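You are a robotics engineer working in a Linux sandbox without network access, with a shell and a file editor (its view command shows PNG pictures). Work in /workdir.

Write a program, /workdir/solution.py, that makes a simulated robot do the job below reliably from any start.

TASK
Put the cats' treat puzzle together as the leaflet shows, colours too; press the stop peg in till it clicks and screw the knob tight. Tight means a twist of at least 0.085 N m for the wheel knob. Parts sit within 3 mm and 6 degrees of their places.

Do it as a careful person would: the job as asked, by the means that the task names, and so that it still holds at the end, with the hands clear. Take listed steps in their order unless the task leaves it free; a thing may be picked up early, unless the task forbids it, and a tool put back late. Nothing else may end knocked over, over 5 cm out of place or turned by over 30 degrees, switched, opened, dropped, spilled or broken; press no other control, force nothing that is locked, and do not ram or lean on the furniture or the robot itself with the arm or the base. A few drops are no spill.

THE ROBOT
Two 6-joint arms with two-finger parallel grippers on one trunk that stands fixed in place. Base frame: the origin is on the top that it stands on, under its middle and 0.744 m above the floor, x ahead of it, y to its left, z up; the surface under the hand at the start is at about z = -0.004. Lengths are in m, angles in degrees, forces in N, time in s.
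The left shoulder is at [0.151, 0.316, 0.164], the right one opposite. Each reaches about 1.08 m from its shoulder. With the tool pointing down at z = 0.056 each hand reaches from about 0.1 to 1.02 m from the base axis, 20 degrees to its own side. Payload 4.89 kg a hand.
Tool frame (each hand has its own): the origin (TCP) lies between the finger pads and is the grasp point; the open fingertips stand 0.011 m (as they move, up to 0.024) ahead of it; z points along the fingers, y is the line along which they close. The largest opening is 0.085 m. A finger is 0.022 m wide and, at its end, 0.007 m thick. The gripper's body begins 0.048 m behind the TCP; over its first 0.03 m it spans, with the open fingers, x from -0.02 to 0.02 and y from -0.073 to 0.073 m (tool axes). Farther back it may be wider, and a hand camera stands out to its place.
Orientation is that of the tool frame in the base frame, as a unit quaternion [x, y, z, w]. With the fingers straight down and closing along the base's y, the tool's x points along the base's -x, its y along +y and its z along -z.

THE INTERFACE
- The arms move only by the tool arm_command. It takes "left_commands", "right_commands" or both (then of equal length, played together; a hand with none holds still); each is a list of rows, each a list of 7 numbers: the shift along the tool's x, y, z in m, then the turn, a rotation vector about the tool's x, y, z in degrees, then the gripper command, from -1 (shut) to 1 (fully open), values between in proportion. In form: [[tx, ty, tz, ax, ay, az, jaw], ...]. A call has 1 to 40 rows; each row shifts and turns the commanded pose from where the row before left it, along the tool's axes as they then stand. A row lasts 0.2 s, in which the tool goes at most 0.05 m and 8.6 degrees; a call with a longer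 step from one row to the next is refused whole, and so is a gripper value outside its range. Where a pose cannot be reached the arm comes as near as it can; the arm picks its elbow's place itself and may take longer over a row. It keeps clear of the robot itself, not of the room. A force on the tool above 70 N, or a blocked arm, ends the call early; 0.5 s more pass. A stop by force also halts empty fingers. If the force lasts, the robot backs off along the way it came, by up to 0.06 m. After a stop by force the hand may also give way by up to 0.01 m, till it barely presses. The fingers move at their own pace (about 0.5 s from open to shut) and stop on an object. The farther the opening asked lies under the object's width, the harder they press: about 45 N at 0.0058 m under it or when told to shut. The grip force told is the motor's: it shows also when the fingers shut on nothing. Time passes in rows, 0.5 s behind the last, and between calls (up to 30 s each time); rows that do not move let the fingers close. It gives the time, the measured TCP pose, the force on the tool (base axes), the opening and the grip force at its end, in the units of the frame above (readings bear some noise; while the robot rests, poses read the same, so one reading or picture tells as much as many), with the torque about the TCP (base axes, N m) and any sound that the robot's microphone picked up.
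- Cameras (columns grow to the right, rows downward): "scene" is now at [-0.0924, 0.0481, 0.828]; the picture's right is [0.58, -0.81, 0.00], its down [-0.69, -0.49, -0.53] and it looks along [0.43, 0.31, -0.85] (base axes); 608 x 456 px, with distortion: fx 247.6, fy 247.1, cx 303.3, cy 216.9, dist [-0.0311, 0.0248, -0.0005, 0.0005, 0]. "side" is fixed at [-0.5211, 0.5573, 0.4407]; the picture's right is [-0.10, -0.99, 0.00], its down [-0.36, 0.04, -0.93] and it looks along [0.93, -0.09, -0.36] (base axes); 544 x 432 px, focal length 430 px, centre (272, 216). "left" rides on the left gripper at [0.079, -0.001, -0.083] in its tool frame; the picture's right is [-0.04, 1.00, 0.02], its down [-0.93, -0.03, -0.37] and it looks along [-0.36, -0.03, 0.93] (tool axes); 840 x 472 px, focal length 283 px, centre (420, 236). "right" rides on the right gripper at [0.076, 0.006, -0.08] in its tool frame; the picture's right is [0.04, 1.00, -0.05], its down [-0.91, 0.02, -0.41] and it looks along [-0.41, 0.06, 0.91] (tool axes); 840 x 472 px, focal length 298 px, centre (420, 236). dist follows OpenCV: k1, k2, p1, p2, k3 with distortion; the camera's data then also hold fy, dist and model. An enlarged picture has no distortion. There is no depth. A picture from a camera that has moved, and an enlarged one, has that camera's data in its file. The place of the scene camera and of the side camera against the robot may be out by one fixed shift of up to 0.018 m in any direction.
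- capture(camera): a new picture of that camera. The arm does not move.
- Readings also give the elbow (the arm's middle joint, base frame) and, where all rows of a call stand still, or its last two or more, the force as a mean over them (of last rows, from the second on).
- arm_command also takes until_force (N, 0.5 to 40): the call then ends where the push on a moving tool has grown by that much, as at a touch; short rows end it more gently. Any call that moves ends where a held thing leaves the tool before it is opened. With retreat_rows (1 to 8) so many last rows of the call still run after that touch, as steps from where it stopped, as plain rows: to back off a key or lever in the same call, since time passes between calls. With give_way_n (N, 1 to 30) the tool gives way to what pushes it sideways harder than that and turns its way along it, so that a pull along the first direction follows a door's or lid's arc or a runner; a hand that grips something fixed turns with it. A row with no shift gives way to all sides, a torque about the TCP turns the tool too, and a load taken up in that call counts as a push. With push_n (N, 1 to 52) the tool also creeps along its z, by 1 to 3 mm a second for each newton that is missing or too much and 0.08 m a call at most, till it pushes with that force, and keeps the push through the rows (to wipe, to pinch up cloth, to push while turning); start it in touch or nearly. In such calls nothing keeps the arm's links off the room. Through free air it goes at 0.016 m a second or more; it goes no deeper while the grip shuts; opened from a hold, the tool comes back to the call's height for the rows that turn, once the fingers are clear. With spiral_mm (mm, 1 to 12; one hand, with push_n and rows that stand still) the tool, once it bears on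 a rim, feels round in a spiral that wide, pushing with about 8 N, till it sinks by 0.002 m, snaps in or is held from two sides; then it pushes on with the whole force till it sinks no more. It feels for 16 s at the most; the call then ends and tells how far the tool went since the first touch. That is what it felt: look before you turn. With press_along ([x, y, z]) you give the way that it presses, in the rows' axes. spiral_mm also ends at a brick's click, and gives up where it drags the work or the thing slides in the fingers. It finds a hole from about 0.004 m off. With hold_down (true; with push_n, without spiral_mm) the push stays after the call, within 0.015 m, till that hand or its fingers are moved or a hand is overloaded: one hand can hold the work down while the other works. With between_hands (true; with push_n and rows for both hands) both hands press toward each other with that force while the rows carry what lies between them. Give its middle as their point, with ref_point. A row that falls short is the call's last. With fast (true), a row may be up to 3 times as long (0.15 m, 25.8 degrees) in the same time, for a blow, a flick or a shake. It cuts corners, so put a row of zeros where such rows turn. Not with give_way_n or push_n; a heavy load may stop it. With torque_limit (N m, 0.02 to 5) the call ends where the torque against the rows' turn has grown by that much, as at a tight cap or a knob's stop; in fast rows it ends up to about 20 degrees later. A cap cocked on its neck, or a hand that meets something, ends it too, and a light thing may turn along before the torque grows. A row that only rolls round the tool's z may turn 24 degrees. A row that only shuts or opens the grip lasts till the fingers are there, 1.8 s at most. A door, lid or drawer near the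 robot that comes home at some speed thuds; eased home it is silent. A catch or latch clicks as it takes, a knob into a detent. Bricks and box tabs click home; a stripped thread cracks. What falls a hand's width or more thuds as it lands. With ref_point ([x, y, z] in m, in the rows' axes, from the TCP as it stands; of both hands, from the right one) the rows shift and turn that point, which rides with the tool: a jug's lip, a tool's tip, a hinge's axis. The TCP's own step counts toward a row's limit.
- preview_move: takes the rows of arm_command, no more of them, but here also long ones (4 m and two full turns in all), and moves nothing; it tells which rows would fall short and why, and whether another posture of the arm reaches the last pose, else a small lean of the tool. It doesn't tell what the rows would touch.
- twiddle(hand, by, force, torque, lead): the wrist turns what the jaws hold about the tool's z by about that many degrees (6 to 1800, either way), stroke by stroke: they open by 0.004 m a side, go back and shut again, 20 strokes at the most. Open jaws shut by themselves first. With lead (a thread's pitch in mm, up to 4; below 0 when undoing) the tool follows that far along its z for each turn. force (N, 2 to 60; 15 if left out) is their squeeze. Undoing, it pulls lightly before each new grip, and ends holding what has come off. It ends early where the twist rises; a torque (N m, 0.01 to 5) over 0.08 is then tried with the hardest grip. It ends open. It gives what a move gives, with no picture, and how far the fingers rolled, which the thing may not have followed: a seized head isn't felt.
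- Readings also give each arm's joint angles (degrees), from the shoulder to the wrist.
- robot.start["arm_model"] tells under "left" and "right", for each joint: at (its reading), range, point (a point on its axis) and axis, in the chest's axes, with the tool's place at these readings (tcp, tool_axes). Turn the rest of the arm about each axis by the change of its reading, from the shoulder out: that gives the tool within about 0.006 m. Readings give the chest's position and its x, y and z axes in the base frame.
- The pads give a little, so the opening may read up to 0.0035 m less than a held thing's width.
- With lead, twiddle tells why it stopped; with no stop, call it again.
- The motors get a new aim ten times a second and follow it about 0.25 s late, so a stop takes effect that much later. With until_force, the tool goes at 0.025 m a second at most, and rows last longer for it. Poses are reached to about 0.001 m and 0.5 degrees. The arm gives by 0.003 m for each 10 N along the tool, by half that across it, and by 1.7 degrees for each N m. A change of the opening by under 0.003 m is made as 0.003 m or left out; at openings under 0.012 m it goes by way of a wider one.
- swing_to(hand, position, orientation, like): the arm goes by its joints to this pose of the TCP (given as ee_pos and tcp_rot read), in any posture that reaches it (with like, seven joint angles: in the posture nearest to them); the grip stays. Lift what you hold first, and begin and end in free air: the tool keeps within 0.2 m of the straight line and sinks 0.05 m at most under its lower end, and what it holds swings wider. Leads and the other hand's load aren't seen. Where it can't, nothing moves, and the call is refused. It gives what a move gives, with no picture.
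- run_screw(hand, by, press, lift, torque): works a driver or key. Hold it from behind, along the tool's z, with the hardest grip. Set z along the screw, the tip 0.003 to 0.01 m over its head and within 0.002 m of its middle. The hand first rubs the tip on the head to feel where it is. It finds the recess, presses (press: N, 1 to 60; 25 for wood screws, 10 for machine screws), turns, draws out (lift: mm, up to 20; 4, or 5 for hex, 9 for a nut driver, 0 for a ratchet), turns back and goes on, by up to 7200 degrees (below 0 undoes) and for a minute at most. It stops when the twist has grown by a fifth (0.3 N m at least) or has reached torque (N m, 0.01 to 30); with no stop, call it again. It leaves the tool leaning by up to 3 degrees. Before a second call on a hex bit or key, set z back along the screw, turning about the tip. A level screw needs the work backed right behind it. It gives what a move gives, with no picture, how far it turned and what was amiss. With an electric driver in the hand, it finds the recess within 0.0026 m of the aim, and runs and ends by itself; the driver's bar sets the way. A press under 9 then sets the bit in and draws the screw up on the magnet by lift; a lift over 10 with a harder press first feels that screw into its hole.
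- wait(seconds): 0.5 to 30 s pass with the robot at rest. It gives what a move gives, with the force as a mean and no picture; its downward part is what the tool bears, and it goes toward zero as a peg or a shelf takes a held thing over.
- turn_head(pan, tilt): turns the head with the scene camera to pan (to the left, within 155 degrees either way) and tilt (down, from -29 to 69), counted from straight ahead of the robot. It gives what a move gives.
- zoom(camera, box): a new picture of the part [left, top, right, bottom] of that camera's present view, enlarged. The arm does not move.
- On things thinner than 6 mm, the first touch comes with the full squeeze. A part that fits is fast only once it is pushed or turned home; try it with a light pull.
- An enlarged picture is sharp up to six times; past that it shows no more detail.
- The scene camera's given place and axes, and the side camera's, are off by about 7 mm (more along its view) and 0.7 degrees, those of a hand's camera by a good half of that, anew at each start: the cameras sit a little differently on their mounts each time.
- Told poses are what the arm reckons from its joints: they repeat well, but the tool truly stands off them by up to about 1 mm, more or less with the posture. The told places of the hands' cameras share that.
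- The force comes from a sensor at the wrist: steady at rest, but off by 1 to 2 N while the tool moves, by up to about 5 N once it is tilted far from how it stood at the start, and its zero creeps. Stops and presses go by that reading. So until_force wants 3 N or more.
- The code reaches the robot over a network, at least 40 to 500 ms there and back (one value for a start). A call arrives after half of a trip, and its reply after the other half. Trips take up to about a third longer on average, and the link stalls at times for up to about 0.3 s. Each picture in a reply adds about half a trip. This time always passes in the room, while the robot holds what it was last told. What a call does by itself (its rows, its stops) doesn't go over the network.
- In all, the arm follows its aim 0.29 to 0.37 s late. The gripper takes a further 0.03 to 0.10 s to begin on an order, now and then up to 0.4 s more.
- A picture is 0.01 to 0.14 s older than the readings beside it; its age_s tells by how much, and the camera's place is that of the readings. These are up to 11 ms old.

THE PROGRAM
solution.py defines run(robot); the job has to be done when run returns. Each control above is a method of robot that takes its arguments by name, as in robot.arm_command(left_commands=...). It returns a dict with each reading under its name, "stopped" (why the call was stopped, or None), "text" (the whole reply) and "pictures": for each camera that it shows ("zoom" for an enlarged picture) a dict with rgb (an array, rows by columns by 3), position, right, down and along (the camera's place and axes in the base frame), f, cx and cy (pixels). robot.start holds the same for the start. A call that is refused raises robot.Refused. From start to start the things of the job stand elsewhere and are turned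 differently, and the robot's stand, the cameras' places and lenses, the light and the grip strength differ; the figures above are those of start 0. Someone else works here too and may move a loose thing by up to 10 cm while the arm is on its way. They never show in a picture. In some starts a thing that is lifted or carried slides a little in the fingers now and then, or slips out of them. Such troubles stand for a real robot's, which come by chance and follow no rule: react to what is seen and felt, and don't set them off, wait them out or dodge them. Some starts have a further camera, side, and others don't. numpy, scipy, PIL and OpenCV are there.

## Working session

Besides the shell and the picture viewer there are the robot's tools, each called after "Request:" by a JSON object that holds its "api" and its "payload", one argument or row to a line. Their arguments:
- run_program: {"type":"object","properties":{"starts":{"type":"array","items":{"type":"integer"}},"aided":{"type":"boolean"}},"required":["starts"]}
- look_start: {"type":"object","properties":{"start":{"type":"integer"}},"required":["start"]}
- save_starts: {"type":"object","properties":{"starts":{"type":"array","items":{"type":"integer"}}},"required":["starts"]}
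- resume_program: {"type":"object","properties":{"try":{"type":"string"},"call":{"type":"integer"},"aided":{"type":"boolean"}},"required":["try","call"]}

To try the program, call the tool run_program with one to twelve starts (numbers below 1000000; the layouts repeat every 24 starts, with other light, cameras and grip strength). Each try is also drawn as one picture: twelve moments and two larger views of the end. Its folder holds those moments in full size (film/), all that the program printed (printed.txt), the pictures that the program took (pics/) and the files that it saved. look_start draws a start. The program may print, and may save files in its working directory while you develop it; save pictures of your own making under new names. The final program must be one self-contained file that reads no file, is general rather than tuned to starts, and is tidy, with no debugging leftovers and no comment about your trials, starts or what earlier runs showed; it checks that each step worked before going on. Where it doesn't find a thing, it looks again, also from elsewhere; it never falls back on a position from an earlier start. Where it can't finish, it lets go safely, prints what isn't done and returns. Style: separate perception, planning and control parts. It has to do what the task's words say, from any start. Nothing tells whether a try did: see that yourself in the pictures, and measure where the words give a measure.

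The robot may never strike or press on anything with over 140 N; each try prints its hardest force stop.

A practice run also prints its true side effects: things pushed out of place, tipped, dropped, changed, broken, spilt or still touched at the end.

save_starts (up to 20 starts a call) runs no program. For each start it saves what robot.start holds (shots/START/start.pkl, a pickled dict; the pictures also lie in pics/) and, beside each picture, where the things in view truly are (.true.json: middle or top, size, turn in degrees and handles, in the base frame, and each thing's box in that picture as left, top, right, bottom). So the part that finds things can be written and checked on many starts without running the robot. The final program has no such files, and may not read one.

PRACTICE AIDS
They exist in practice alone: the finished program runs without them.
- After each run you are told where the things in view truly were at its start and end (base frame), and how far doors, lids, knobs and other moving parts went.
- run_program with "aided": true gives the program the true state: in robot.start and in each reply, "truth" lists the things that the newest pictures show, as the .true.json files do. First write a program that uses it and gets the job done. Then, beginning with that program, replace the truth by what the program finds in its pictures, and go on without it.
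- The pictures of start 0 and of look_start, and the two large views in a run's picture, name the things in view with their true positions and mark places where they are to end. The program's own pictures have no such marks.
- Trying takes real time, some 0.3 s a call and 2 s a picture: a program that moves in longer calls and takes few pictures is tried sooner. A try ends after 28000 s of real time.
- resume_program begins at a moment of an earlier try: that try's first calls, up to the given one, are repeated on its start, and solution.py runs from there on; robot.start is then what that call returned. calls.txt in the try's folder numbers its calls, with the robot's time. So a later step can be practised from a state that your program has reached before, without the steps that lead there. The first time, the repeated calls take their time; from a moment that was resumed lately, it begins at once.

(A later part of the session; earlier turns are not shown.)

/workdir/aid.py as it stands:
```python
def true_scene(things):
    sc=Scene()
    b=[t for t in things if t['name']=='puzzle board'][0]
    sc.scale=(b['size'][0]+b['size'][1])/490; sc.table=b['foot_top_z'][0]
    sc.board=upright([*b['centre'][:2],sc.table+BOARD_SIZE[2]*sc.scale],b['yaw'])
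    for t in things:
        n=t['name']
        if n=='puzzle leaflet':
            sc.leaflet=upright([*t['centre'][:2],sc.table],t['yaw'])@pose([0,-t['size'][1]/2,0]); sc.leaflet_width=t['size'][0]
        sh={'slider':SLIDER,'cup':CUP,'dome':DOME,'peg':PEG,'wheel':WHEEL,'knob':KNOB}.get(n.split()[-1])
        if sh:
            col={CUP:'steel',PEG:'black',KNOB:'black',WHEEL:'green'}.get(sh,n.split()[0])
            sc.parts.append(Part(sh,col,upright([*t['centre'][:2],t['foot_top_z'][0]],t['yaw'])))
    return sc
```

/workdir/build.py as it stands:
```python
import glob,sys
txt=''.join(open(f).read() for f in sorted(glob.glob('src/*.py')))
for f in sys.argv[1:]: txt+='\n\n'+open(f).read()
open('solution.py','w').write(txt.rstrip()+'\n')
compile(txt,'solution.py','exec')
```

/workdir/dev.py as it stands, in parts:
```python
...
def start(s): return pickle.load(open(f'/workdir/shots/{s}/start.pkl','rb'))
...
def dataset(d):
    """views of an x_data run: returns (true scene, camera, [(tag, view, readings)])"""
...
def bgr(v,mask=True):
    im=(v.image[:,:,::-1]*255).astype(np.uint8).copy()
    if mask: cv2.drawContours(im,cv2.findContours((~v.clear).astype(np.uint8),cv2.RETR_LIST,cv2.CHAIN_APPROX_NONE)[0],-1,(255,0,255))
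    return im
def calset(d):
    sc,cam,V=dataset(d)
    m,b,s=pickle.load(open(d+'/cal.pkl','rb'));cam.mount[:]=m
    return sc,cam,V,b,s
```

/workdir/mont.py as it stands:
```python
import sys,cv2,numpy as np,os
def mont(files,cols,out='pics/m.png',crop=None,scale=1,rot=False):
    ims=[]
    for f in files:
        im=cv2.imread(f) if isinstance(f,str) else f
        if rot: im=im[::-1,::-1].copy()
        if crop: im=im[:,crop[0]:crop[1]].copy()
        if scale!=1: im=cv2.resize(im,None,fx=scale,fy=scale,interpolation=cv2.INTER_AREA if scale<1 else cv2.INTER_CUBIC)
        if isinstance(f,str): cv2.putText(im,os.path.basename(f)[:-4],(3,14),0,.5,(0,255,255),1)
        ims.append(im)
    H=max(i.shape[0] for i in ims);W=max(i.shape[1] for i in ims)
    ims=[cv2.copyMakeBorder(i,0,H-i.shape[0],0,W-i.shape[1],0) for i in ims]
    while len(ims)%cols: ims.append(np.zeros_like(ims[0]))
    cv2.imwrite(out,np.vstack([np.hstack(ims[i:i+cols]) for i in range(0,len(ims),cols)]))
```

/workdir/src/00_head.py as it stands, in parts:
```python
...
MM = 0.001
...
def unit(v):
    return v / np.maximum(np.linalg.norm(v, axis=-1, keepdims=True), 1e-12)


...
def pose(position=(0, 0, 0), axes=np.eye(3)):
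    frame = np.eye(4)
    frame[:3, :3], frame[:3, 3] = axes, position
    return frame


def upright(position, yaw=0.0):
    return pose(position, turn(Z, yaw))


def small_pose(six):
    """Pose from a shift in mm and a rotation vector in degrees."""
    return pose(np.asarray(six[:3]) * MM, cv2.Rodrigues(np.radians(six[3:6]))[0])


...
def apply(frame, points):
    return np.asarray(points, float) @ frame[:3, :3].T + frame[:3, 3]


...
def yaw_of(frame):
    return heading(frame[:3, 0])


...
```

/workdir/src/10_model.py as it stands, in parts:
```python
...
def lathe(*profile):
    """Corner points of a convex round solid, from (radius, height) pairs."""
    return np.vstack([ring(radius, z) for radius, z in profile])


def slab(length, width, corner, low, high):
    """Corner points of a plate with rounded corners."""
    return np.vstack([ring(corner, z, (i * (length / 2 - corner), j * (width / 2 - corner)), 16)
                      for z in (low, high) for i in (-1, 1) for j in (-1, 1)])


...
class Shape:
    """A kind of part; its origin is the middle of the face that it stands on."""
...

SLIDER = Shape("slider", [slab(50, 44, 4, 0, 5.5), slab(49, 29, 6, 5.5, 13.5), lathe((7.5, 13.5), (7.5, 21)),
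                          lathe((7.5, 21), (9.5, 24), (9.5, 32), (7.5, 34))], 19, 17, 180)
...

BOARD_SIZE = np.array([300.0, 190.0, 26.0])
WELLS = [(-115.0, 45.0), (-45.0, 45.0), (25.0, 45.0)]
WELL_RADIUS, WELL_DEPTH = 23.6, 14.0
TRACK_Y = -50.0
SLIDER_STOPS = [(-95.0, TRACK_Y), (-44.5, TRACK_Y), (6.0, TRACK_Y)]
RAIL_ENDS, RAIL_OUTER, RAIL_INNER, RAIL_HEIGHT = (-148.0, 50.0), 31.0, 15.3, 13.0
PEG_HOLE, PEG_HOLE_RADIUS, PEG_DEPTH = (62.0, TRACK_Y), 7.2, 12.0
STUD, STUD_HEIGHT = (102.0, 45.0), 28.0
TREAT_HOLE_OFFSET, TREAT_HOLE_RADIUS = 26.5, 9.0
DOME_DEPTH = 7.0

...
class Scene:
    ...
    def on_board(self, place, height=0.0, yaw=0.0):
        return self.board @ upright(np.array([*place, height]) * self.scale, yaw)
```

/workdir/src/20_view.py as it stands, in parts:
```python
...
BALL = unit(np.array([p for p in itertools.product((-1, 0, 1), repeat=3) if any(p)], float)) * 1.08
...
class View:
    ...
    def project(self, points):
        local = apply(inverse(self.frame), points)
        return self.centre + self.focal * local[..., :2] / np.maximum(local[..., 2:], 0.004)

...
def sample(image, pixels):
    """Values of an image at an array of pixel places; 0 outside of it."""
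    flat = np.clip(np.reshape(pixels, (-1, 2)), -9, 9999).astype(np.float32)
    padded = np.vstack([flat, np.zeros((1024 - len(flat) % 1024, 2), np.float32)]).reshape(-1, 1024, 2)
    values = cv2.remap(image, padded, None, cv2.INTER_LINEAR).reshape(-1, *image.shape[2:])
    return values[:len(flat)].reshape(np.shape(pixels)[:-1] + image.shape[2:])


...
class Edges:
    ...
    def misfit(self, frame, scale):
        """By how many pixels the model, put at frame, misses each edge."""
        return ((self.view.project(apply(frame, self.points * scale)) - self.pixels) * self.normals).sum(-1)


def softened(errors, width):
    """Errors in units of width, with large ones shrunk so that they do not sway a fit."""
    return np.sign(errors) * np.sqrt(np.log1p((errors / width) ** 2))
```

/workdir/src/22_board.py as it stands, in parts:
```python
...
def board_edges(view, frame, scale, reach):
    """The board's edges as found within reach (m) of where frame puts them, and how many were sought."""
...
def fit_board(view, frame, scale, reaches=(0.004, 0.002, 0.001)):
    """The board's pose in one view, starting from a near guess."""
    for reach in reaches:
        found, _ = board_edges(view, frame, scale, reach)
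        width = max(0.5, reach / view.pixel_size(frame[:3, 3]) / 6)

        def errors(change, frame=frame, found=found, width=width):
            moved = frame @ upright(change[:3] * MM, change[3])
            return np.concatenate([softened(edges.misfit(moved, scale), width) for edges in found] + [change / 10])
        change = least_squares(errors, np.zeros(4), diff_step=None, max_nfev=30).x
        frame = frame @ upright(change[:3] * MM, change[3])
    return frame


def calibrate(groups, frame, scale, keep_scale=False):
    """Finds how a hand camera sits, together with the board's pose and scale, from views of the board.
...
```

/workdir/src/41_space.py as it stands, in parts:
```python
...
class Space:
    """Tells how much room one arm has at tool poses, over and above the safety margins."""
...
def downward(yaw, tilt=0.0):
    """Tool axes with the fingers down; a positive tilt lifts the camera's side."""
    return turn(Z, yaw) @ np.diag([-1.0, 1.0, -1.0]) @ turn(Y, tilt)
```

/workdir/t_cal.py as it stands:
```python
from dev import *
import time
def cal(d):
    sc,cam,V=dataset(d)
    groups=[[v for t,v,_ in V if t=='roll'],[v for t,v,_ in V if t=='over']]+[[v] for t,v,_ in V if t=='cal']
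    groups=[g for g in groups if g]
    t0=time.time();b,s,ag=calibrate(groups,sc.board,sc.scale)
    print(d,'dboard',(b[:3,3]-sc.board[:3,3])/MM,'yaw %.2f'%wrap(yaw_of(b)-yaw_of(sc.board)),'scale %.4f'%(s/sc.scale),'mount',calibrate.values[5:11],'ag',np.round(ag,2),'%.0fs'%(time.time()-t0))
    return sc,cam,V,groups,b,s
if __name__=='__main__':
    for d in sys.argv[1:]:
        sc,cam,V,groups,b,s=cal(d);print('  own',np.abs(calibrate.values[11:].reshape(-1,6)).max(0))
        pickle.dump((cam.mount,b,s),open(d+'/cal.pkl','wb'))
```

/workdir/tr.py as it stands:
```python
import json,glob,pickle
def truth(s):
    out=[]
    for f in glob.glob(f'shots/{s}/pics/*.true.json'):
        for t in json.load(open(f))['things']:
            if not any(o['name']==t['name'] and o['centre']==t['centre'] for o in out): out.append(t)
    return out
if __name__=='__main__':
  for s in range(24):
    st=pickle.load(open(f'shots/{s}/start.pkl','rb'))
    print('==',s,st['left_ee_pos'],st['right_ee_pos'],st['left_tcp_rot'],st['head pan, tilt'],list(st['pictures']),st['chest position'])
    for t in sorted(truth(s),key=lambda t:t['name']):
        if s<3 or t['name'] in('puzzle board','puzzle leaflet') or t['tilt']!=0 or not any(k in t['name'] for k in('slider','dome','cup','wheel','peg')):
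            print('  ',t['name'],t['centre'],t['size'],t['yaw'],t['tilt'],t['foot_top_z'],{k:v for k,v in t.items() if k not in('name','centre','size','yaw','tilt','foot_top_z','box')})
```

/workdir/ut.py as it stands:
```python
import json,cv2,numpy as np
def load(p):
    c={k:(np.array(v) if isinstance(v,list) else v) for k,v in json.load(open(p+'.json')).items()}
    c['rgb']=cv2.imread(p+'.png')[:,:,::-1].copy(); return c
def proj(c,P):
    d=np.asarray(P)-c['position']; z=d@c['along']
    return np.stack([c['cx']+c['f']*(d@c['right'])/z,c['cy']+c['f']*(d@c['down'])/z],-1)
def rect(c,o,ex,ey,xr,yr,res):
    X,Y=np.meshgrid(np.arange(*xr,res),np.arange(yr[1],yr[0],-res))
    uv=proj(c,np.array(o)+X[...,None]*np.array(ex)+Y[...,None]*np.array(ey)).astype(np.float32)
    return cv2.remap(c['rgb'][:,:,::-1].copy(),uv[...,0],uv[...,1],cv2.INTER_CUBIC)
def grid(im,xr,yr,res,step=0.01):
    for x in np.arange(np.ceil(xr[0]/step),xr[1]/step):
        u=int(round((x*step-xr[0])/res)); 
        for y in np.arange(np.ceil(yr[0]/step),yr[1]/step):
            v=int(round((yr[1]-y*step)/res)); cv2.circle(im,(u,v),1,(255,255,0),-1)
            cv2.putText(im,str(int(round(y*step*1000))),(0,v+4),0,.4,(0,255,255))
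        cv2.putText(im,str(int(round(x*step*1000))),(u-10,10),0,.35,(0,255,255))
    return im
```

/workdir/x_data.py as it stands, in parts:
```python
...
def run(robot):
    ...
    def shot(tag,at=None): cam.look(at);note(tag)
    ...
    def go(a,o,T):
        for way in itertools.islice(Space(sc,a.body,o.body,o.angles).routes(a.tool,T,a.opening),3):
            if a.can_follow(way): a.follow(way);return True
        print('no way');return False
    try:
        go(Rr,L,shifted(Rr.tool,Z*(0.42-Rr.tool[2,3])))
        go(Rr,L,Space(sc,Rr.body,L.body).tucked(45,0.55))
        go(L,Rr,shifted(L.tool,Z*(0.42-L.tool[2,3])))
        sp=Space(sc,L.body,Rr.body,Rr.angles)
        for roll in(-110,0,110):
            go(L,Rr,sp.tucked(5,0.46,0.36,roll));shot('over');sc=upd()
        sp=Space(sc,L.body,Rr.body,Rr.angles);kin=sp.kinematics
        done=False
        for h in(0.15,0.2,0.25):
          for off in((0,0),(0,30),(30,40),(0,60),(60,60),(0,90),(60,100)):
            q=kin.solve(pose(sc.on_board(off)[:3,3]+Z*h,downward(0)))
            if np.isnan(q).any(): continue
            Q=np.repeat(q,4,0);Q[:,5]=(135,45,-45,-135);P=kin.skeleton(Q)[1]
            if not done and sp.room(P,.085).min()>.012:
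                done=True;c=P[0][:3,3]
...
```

View /workdir/pics/m.png

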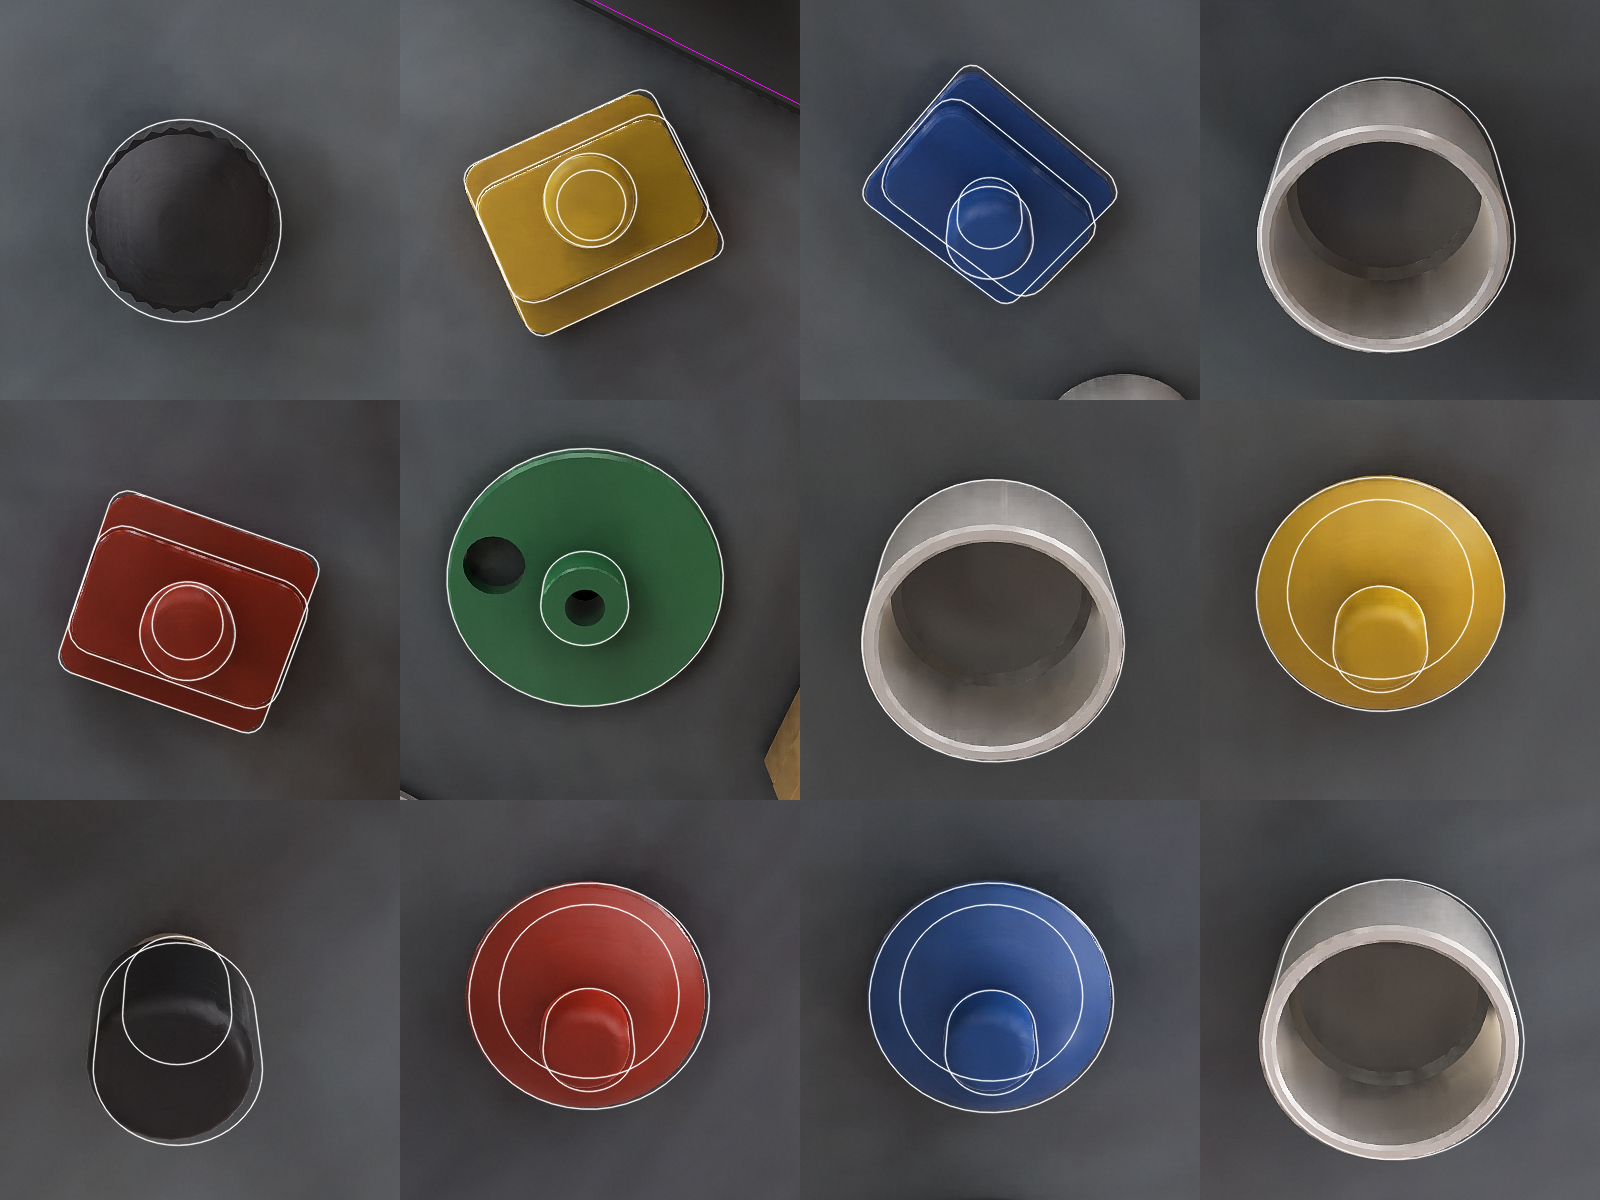

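```bash
cd /workdir && python3 - <<'E'
import pickle
m,b,s=pickle.load(open('runs/009_start0/cal.pkl','rb'))
src=open('x_data.py').read()
head=src[:src.index("        sp=Space(sc,L.body,Rr.body,Rr.angles);kin=sp.kinematics")]
body=f'''        cam.mount[:]=np.array({m.tolist()})
        sp=Space(sc,L.body,Rr.body,Rr.angles);kin=sp.kinematics
        tg=[('side '+p.colour+' '+p.shape.name,p.position+Z*.016,p.shape.radius*sc.scale+.008) for p in sc.parts]
        tg+=[('side stud',sc.on_board(STUD,14)[:3,3],.025),('side slot',sc.on_board((50,-50),5)[:3,3],.04)]
        seen=set()
        for tag,c,r in tg:
            if tag.split()[-1] in seen: continue
            best=None
            for tilt in(-66,-60,-50):
                ys=range(0,360,10) if 'slot' not in tag else [yaw_of(sc.board)+180+d for d in(0,10,-10)]
                P=[]
                for y in ys:
                    A=downward(y,tilt);C=A@cam.on_tool[:3,:3]
                    P.append(pose(c-C[:,2]*.17-A@cam.on_tool[:3,3],A))
                room=sp.room(P,.085)
                for k in np.argsort(-room)[:5]:
                    if room[k]>0.002 and best is None and go(L,Rr,P[k]): best=k;shot(tag,c+BALL*r);seen.add(tag.split()[-1])
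                if best is not None: break
    except Setback as e: print(e)
    pickle.dump(meta,open('meta.pkl','wb'))
'''
open('x_side.py','w').write(head+body)
E
python3 build.py aid.py x_side.py
```

```text
(no output)
```

Request:
{"api": "run_program", "payload": {
  "starts": [0],
  "aided": true
}}

```text
start 0: the program ran to its end; ended at 64 s after 45 calls; force stops 0; side effects: none; picture: runs/010_start0/film.png
truly, at the start (base frame, m): puzzle board middle [0.391, 0.407, 0.024], turned -124.0 degrees; blue slider middle [0.18, 0.08, 0.014], turned -177.0 degrees; treat cup middle [0.265, 0.048, 0.011], turned -135.0 degrees; blue dome middle [0.41, 0.684, 0.014], turned -142.0 degrees; yellow slider middle [0.087, 0.276, 0.014], turned -127.0 degrees; treat cup middle [0.668, 0.463, 0.011], turned -104.0 degrees; yellow dome middle [0.698, 0.601, 0.014], turned -134.0 degrees; red slider middle [0.208, 0.256, 0.014], turned -126.0 degrees; treat cup middle [0.452, 0.752, 0.011], turned -126.0 degrees; red dome middle [0.69, 0.766, 0.014], turned -118.0 degrees; treat wheel middle [0.306, 0.181, 0.005], turned -123.0 degrees; stop peg middle [0.516, 0.569, 0.011], turned -106.0 degrees; wheel knob middle [0.044, 0.181, 0.005], turned 173.0 degrees; puzzle leaflet middle [0.56, 0.138, 0.123], turned -141.0 degrees
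truly, at the end (base frame, m): puzzle board middle [0.391, 0.407, 0.024], turned -124.0 degrees; blue slider middle [0.18, 0.08, 0.014], turned -177.0 degrees; treat cup middle [0.265, 0.048, 0.011], turned -135.0 degrees; blue dome middle [0.41, 0.684, 0.014], turned -142.0 degrees; yellow slider middle [0.087, 0.276, 0.014], turned -127.0 degrees; treat cup middle [0.668, 0.463, 0.011], turned -104.0 degrees; yellow dome middle [0.698, 0.601, 0.014], turned -134.0 degrees; red slider middle [0.208, 0.256, 0.014], turned -126.0 degrees; treat cup middle [0.452, 0.752, 0.011], turned -126.0 degrees; red dome middle [0.69, 0.766, 0.014], turned -118.0 degrees; treat wheel middle [0.306, 0.181, 0.005], turned -123.0 degrees; stop peg middle [0.516, 0.569, 0.011], turned -106.0 degrees; wheel knob middle [0.044, 0.181, 0.005], turned 173.0 degrees; puzzle leaflet middle [0.56, 0.138, 0.123], turned -141.0 degrees
no way
```

```bash
cd /workdir && cp runs/009_start0/cal.pkl runs/010_start0/ && rm pics/m.png && python3 - <<E
from dev import *
sc,cam,V,b,s=calset('runs/010_start0')
print([t for t,_,_ in V])
ims=[]
for t,v,rd in V:
    if t.startswith('side'):
        c=[p for p in sc.parts if t=='side '+p.colour+' '+p.shape.name]
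        if c:
            p=min(c,key=lambda p:np.linalg.norm(v.project(p.position)-[420,236]));o=p.position
        else: o=apply(b,np.array([*STUD,0] if 'stud' in t else [50,-50,0])*s);p=None
        d=unit((o-v.position)*[1,1,0]);ex=np.cross(d,Z)
        if 'slot' in t: ex=b[:3,1]
        print(t,'elev',np.degrees(np.arcsin(unit(v.position-o-Z*.016)[2])))
        xs=np.arange(-33,33,.125);zs=np.arange(42,-12,-.125)
        P=o+(xs[None,:,None]*ex+zs[:,None,None]*Z)*s
        im=(np.clip(sample(v.image,v.project(P)),0,1)**.7*255).astype(np.uint8)[:,:,::-1].copy()
        for x in range(-30,31,5):
            for z in range(-10,41,5): cv2.circle(im,(int((x+33)*8),int((42-z)*8)),2 if x%10==0 and z%10==0 else 1,(255,255,0) if x and z else (0,0,255),-1)
        ims.append(im)
mont(ims,3)
E
```

```text
['first', 'over', 'over', 'over', 'side blue slider', 'side steel cup', 'side blue dome', 'side green wheel', 'side black stop peg', 'side black knob', 'side stud', 'side slot']
side blue slider elev 7.565340908670878
side steel cup elev 7.599017687790104
side blue dome elev 7.244323748221299
side green wheel elev 7.231151474601597
side black stop peg elev 8.249887708167748
side black knob elev 7.240339490151742
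side stud elev 1.2023044894469188
side slot elev -2.036174467463086
```

View /workdir/pics/m.png

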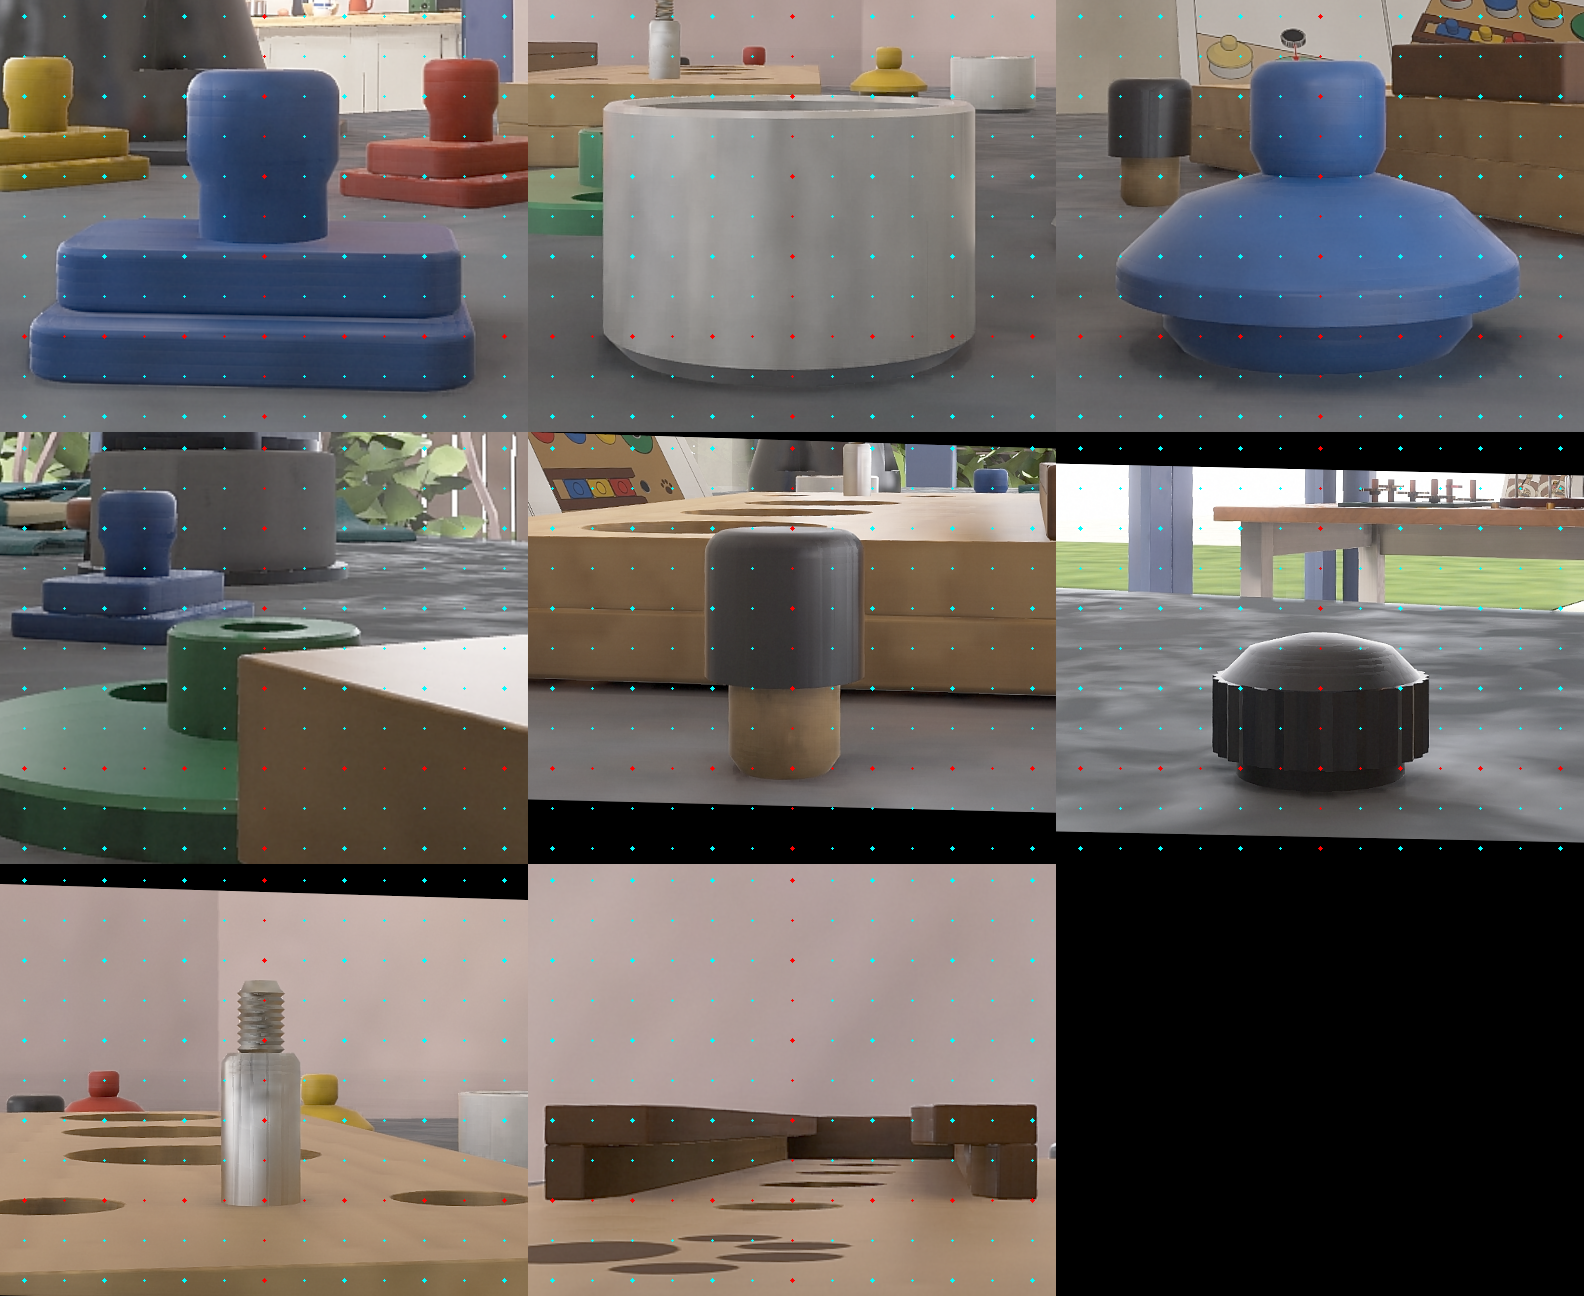

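```bash
cd /workdir && python3 - <<'E'
import re
s=open('src/10_model.py').read()
a=s.index('SLIDER = Shape');b=s.index('BOARD_SIZE =')
s=s[:a]+'''SLIDER = Shape("slider", [slab(50, 44, 4, 0.4, 5.6), slab(48, 29, 6, 6, 12.6), lathe((8, 13), (8, 20)),
                          lathe((8, 20), (9.5, 22), (9.5, 32), (7.5, 34))], 19, 17, 180)
CUP = Shape("cup", [lathe((20.5, 0), (23, 2.5), (23, 29), (22, 30))], 46, 18)
DOME = Shape("dome", [lathe((17, 0), (19.4, 2.5), (19.4, 6)), lathe((25, 6), (25, 9), (21.5, 14), (16.5, 17.5), (7, 21)),
                      lathe((7, 21), (8.5, 23.5), (8.5, 33), (6, 35))], 17, 22.5)
PEG = Shape("stop peg", [lathe((5.5, 0), (7, 2), (7, 12)), lathe((10, 12), (10, 28), (8, 30))], 20, 18)
WHEEL = Shape("wheel", [lathe((40, 0), (40, 5), (39, 6)), lathe((12, 6), (12, 17), (11, 18))], 24, 8.5, 360)
KNOB = Shape("knob", [lathe((10.5, 0), (10.5, 3)), lathe((13.2, 3), (13.2, 12)),
                      lathe((12, 12), (9.5, 15), (5, 16.5), (0.5, 17))], 27, 3)

'''+s[b:]
s=s.replace('DOME_DEPTH = 7.0','DOME_DEPTH = 6.0').replace('31.0, 15.3, 13.0','31.0, 15.3, 12.0').replace('(102.0, 45.0), 28.0','(102.0, 45.0), 27.5')
open('src/10_model.py','w').write(s)
E
cat > t_dims.py <<'E'
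# bundle adjustment of board dimensions
from dev import *
rows=[]
for d in sorted(glob.glob('runs/009_*')):
    sc,cam,V=dataset(d)
    groups=[[v for t,v,_ in V if t=='roll'],[v for t,v,_ in V if t=='over']]+[[v] for t,v,_ in V if t=='cal']
    b,s,ag=calibrate(groups,sc.board,sc.scale)
    E=[(g,k,e) for g,(grp,B) in enumerate(zip(groups,calibrate.boards)) for v in grp for k,e in enumerate(board_edges(v,B,s,0.001)[0])]
    v0=calibrate.values.copy();n=len(v0)
    spread=np.r_[[50]*4,10,[3]*3,[.4]*3,([.4]*3+[.04]*3)*len(groups)]
    marks=np.array(WELLS+[h[0] for h in SMALL_HOLES]+[PAW[0]])
    def mod(k,P,p):
        P=P.copy()
        if k==0:
            P[:,2]-=(P[:,2]<-1)*p[0];P[:,0]+=np.sign(P[:,0])*(abs(P[:,0])>149.9)*p[1];P[:,1]+=np.sign(P[:,1])*(abs(P[:,1])>94.9)*p[2]
        if k==2:
            y=P[:,1]-TRACK_Y;P[:,2]+=p[3];P[:,1]+=np.sign(y)*np.where(abs(y)>25,p[4],p[5]);P[:,0]+=(P[:,0]>49)*p[6]
        if k==1 and len(P):
            i=np.linalg.norm(P[:,None,:2]-marks,axis=-1).argmin(1);r=unit(P[:,:2]-marks[i])
            P[:,:2]+=r*np.where(i<3,p[7],p[8])[:,None]+p[9:].reshape(-1,2)[i]
        return P
    def err(x):
        cam.mount[:]=small_pose(x[5:11]);B=sc.board@upright(x[:3]*MM,x[3]);S=sc.scale*(1+x[4]/100)
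        Bs=[B@small_pose(o) for o in x[11:n].reshape(-1,6)]
        return np.concatenate([.5*softened(replace(e,points=mod(k,e.points,x[n:])).misfit(Bs[g],S),.5) for g,k,e in E]+[x[:n]/spread,x[n:]/1.0])
    x=least_squares(err,np.r_[v0,np.zeros(9+2*len(marks))],x_scale='jac',max_nfev=15).x
    print(d,x[:5].round(2),x[n:n+9].round(2));rows.append(x[n:])
m=np.mean(rows,0);print('thick,len,wid,railh,outer,inner,end,wellr,holer',m[:9].round(2));print(np.c_[marks,m[9:].reshape(-1,2).round(2)])
E
python3 t_dims.py
```

```text
runs/009_start0 [ 0.78  0.26 -0.42  0.31 -0.34] [ 0.    0.61  0.43 -0.23  0.32 -0.62  0.12 -0.15 -0.12]
runs/009_start10 [-0.1   0.24 -0.03  0.14 -0.51] [-1.28  0.9   0.62 -0.92  1.04 -0.84  0.57 -0.15 -0.14]
runs/009_start12 [-0.47 -0.97 -0.32 -0.41 -0.43] [-0.33  0.81  0.55 -0.28  0.55 -0.79  0.27 -0.3  -0.31]
runs/009_start2 [-0.9  -0.18 -0.12 -0.22 -0.83] [-0.    1.68  1.13 -0.03  0.78 -0.66  0.59 -0.13 -0.23]
runs/009_start5 [-0.37 -0.06 -0.02  0.09 -0.2 ] [ 0.    0.44  0.37 -0.5   0.42 -0.96  0.19 -0.41 -0.38]
runs/009_start7 [ 0.34  1.09 -0.33  0.35 -0.61] [ 0.    1.19  0.76 -0.45  0.87 -1.62  0.39 -0.14 -0.17]
thick,len,wid,railh,outer,inner,end,wellr,holer [-0.27  0.94  0.65 -0.4   0.66 -0.92  0.36 -0.21 -0.22]
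[[-115.     45.     -0.69    0.27]
 [ -45.     45.     -0.25    0.29]
 [  25.     45.      0.17    0.26]
 [ -95.    -50.     -0.11   -0.27]
 [ -44.5   -50.      0.23   -0.3 ]
 [   6.    -50.      0.55   -0.3 ]
 [  62.    -50.      0.43   -0.31]
 [ 102.     18.5     0.72    0.59]
 [ 102.     71.5     0.7    -0.06]
 [ 118.    -57.      0.86   -0.31]]
```

```bash
cd /workdir && python3 - <<'E'
s=open('src/10_model.py').read()
s=s.replace('[(-95.0, TRACK_Y), (-44.5, TRACK_Y), (6.0, TRACK_Y)]','[(-94.5, TRACK_Y), (-44.0, TRACK_Y), (6.5, TRACK_Y)]').replace('31.0, 15.3, 12.0','31.2, 14.6, 12.0').replace('26.5, 9.0','26.0, 9.0').replace('WELL_DEPTH = 23.6','WELL_DEPTH = 23.5').replace('slab(48, 29,','slab(48, 28,')
open('src/10_model.py','w').write(s)
s=open('src/22_board.py').read()
s=s.replace('diff_step=None, ','')
open('src/22_board.py','w').write(s)
E
python3 t_cal.py runs/009_* | grep -v own | cut -c1-230; python3 - <<E
from dev import *
st=start(0);print(st['arm_model']['left']['range'],st['arm_model']['right']['range'])
ims=[]
for d in sorted(glob.glob('runs/009_*'))[1:]:
  sc,cam,V,b,s=calset(d)
  k=0
  for t,v,rd in V:
    if t.startswith('part') and ('black' in t or 'cup' in t or t in('part blue dome','part green wheel')):
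        ims.append((d,t,bgr(v)[40:440,220:620]))
ims.sort(key=lambda x:x[:2])
mont([i[2] for i in ims],7,scale=.5)
E
```

```text
runs/009_start0 dboard [-0.147 -0.784 -0.437] yaw 0.33 scale 1.0008 mount [ 2.326 -2.881  1.453 -0.04   0.106 -0.038] ag [0.93 0.94 0.88 0.92 0.92 0.92 0.92 0.85 0.91 0.93 0.91 0.91] 2s
runs/009_start10 dboard [ 0.277  0.075 -0.033] yaw 0.14 scale 1.0005 mount [ 1.293 -0.414  7.846 -0.066  0.169 -0.286] ag [0.86 0.84 0.88 0.88 0.92 1.   0.87 0.84 0.9  0.89 0.83 0.89] 2s
runs/009_start12 dboard [-0.626  0.796 -0.301] yaw -0.39 scale 1.0009 mount [ 4.291 -2.423  6.925  0.091  0.112  0.046] ag [0.91 0.88 0.81 0.88 0.89 0.86 0.87 0.8  0.91 0.87 0.81 0.92] 2s
runs/009_start2 dboard [ 0.444  0.758 -0.178] yaw -0.19 scale 1.0030 mount [-1.748 -4.212  3.483 -0.038 -0.486 -0.082] ag [0.9  0.9  0.84 0.84 0.88 0.92 0.91 0.84 0.91 0.91 0.87 0.92] 3s
runs/009_start5 dboard [ 0.22   0.293 -0.064] yaw 0.12 scale 1.0016 mount [-0.456 -0.307 -0.739 -0.247 -0.17  -0.095] ag [0.9  0.88 0.76 0.86 0.91 0.78 0.89 0.76 0.88 0.88 0.8  0.9 ] 3s
runs/009_start7 dboard [ 0.677 -0.925 -0.371] yaw 0.35 scale 1.0017 mount [ 2.12   2.285  3.7    0.169 -0.139  0.084] ag [0.92 0.85 0.79 0.89 0.94 0.83 0.91 0.83 0.9  0.9  0.88 0.92] 2s
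[[-170.0, 170.0], [-95.0, 112.0], [0.0, 0.0], [2.0, 164.0], [-66.0, 273.0], [-170.0, 170.0], [-175.0, 175.0]] [[-170.0, 170.0], [-95.0, 112.0], [0.0, 0.0], [2.0, 164.0], [-66.0, 273.0], [-170.0, 170.0], [-175.0, 175.0]]
```

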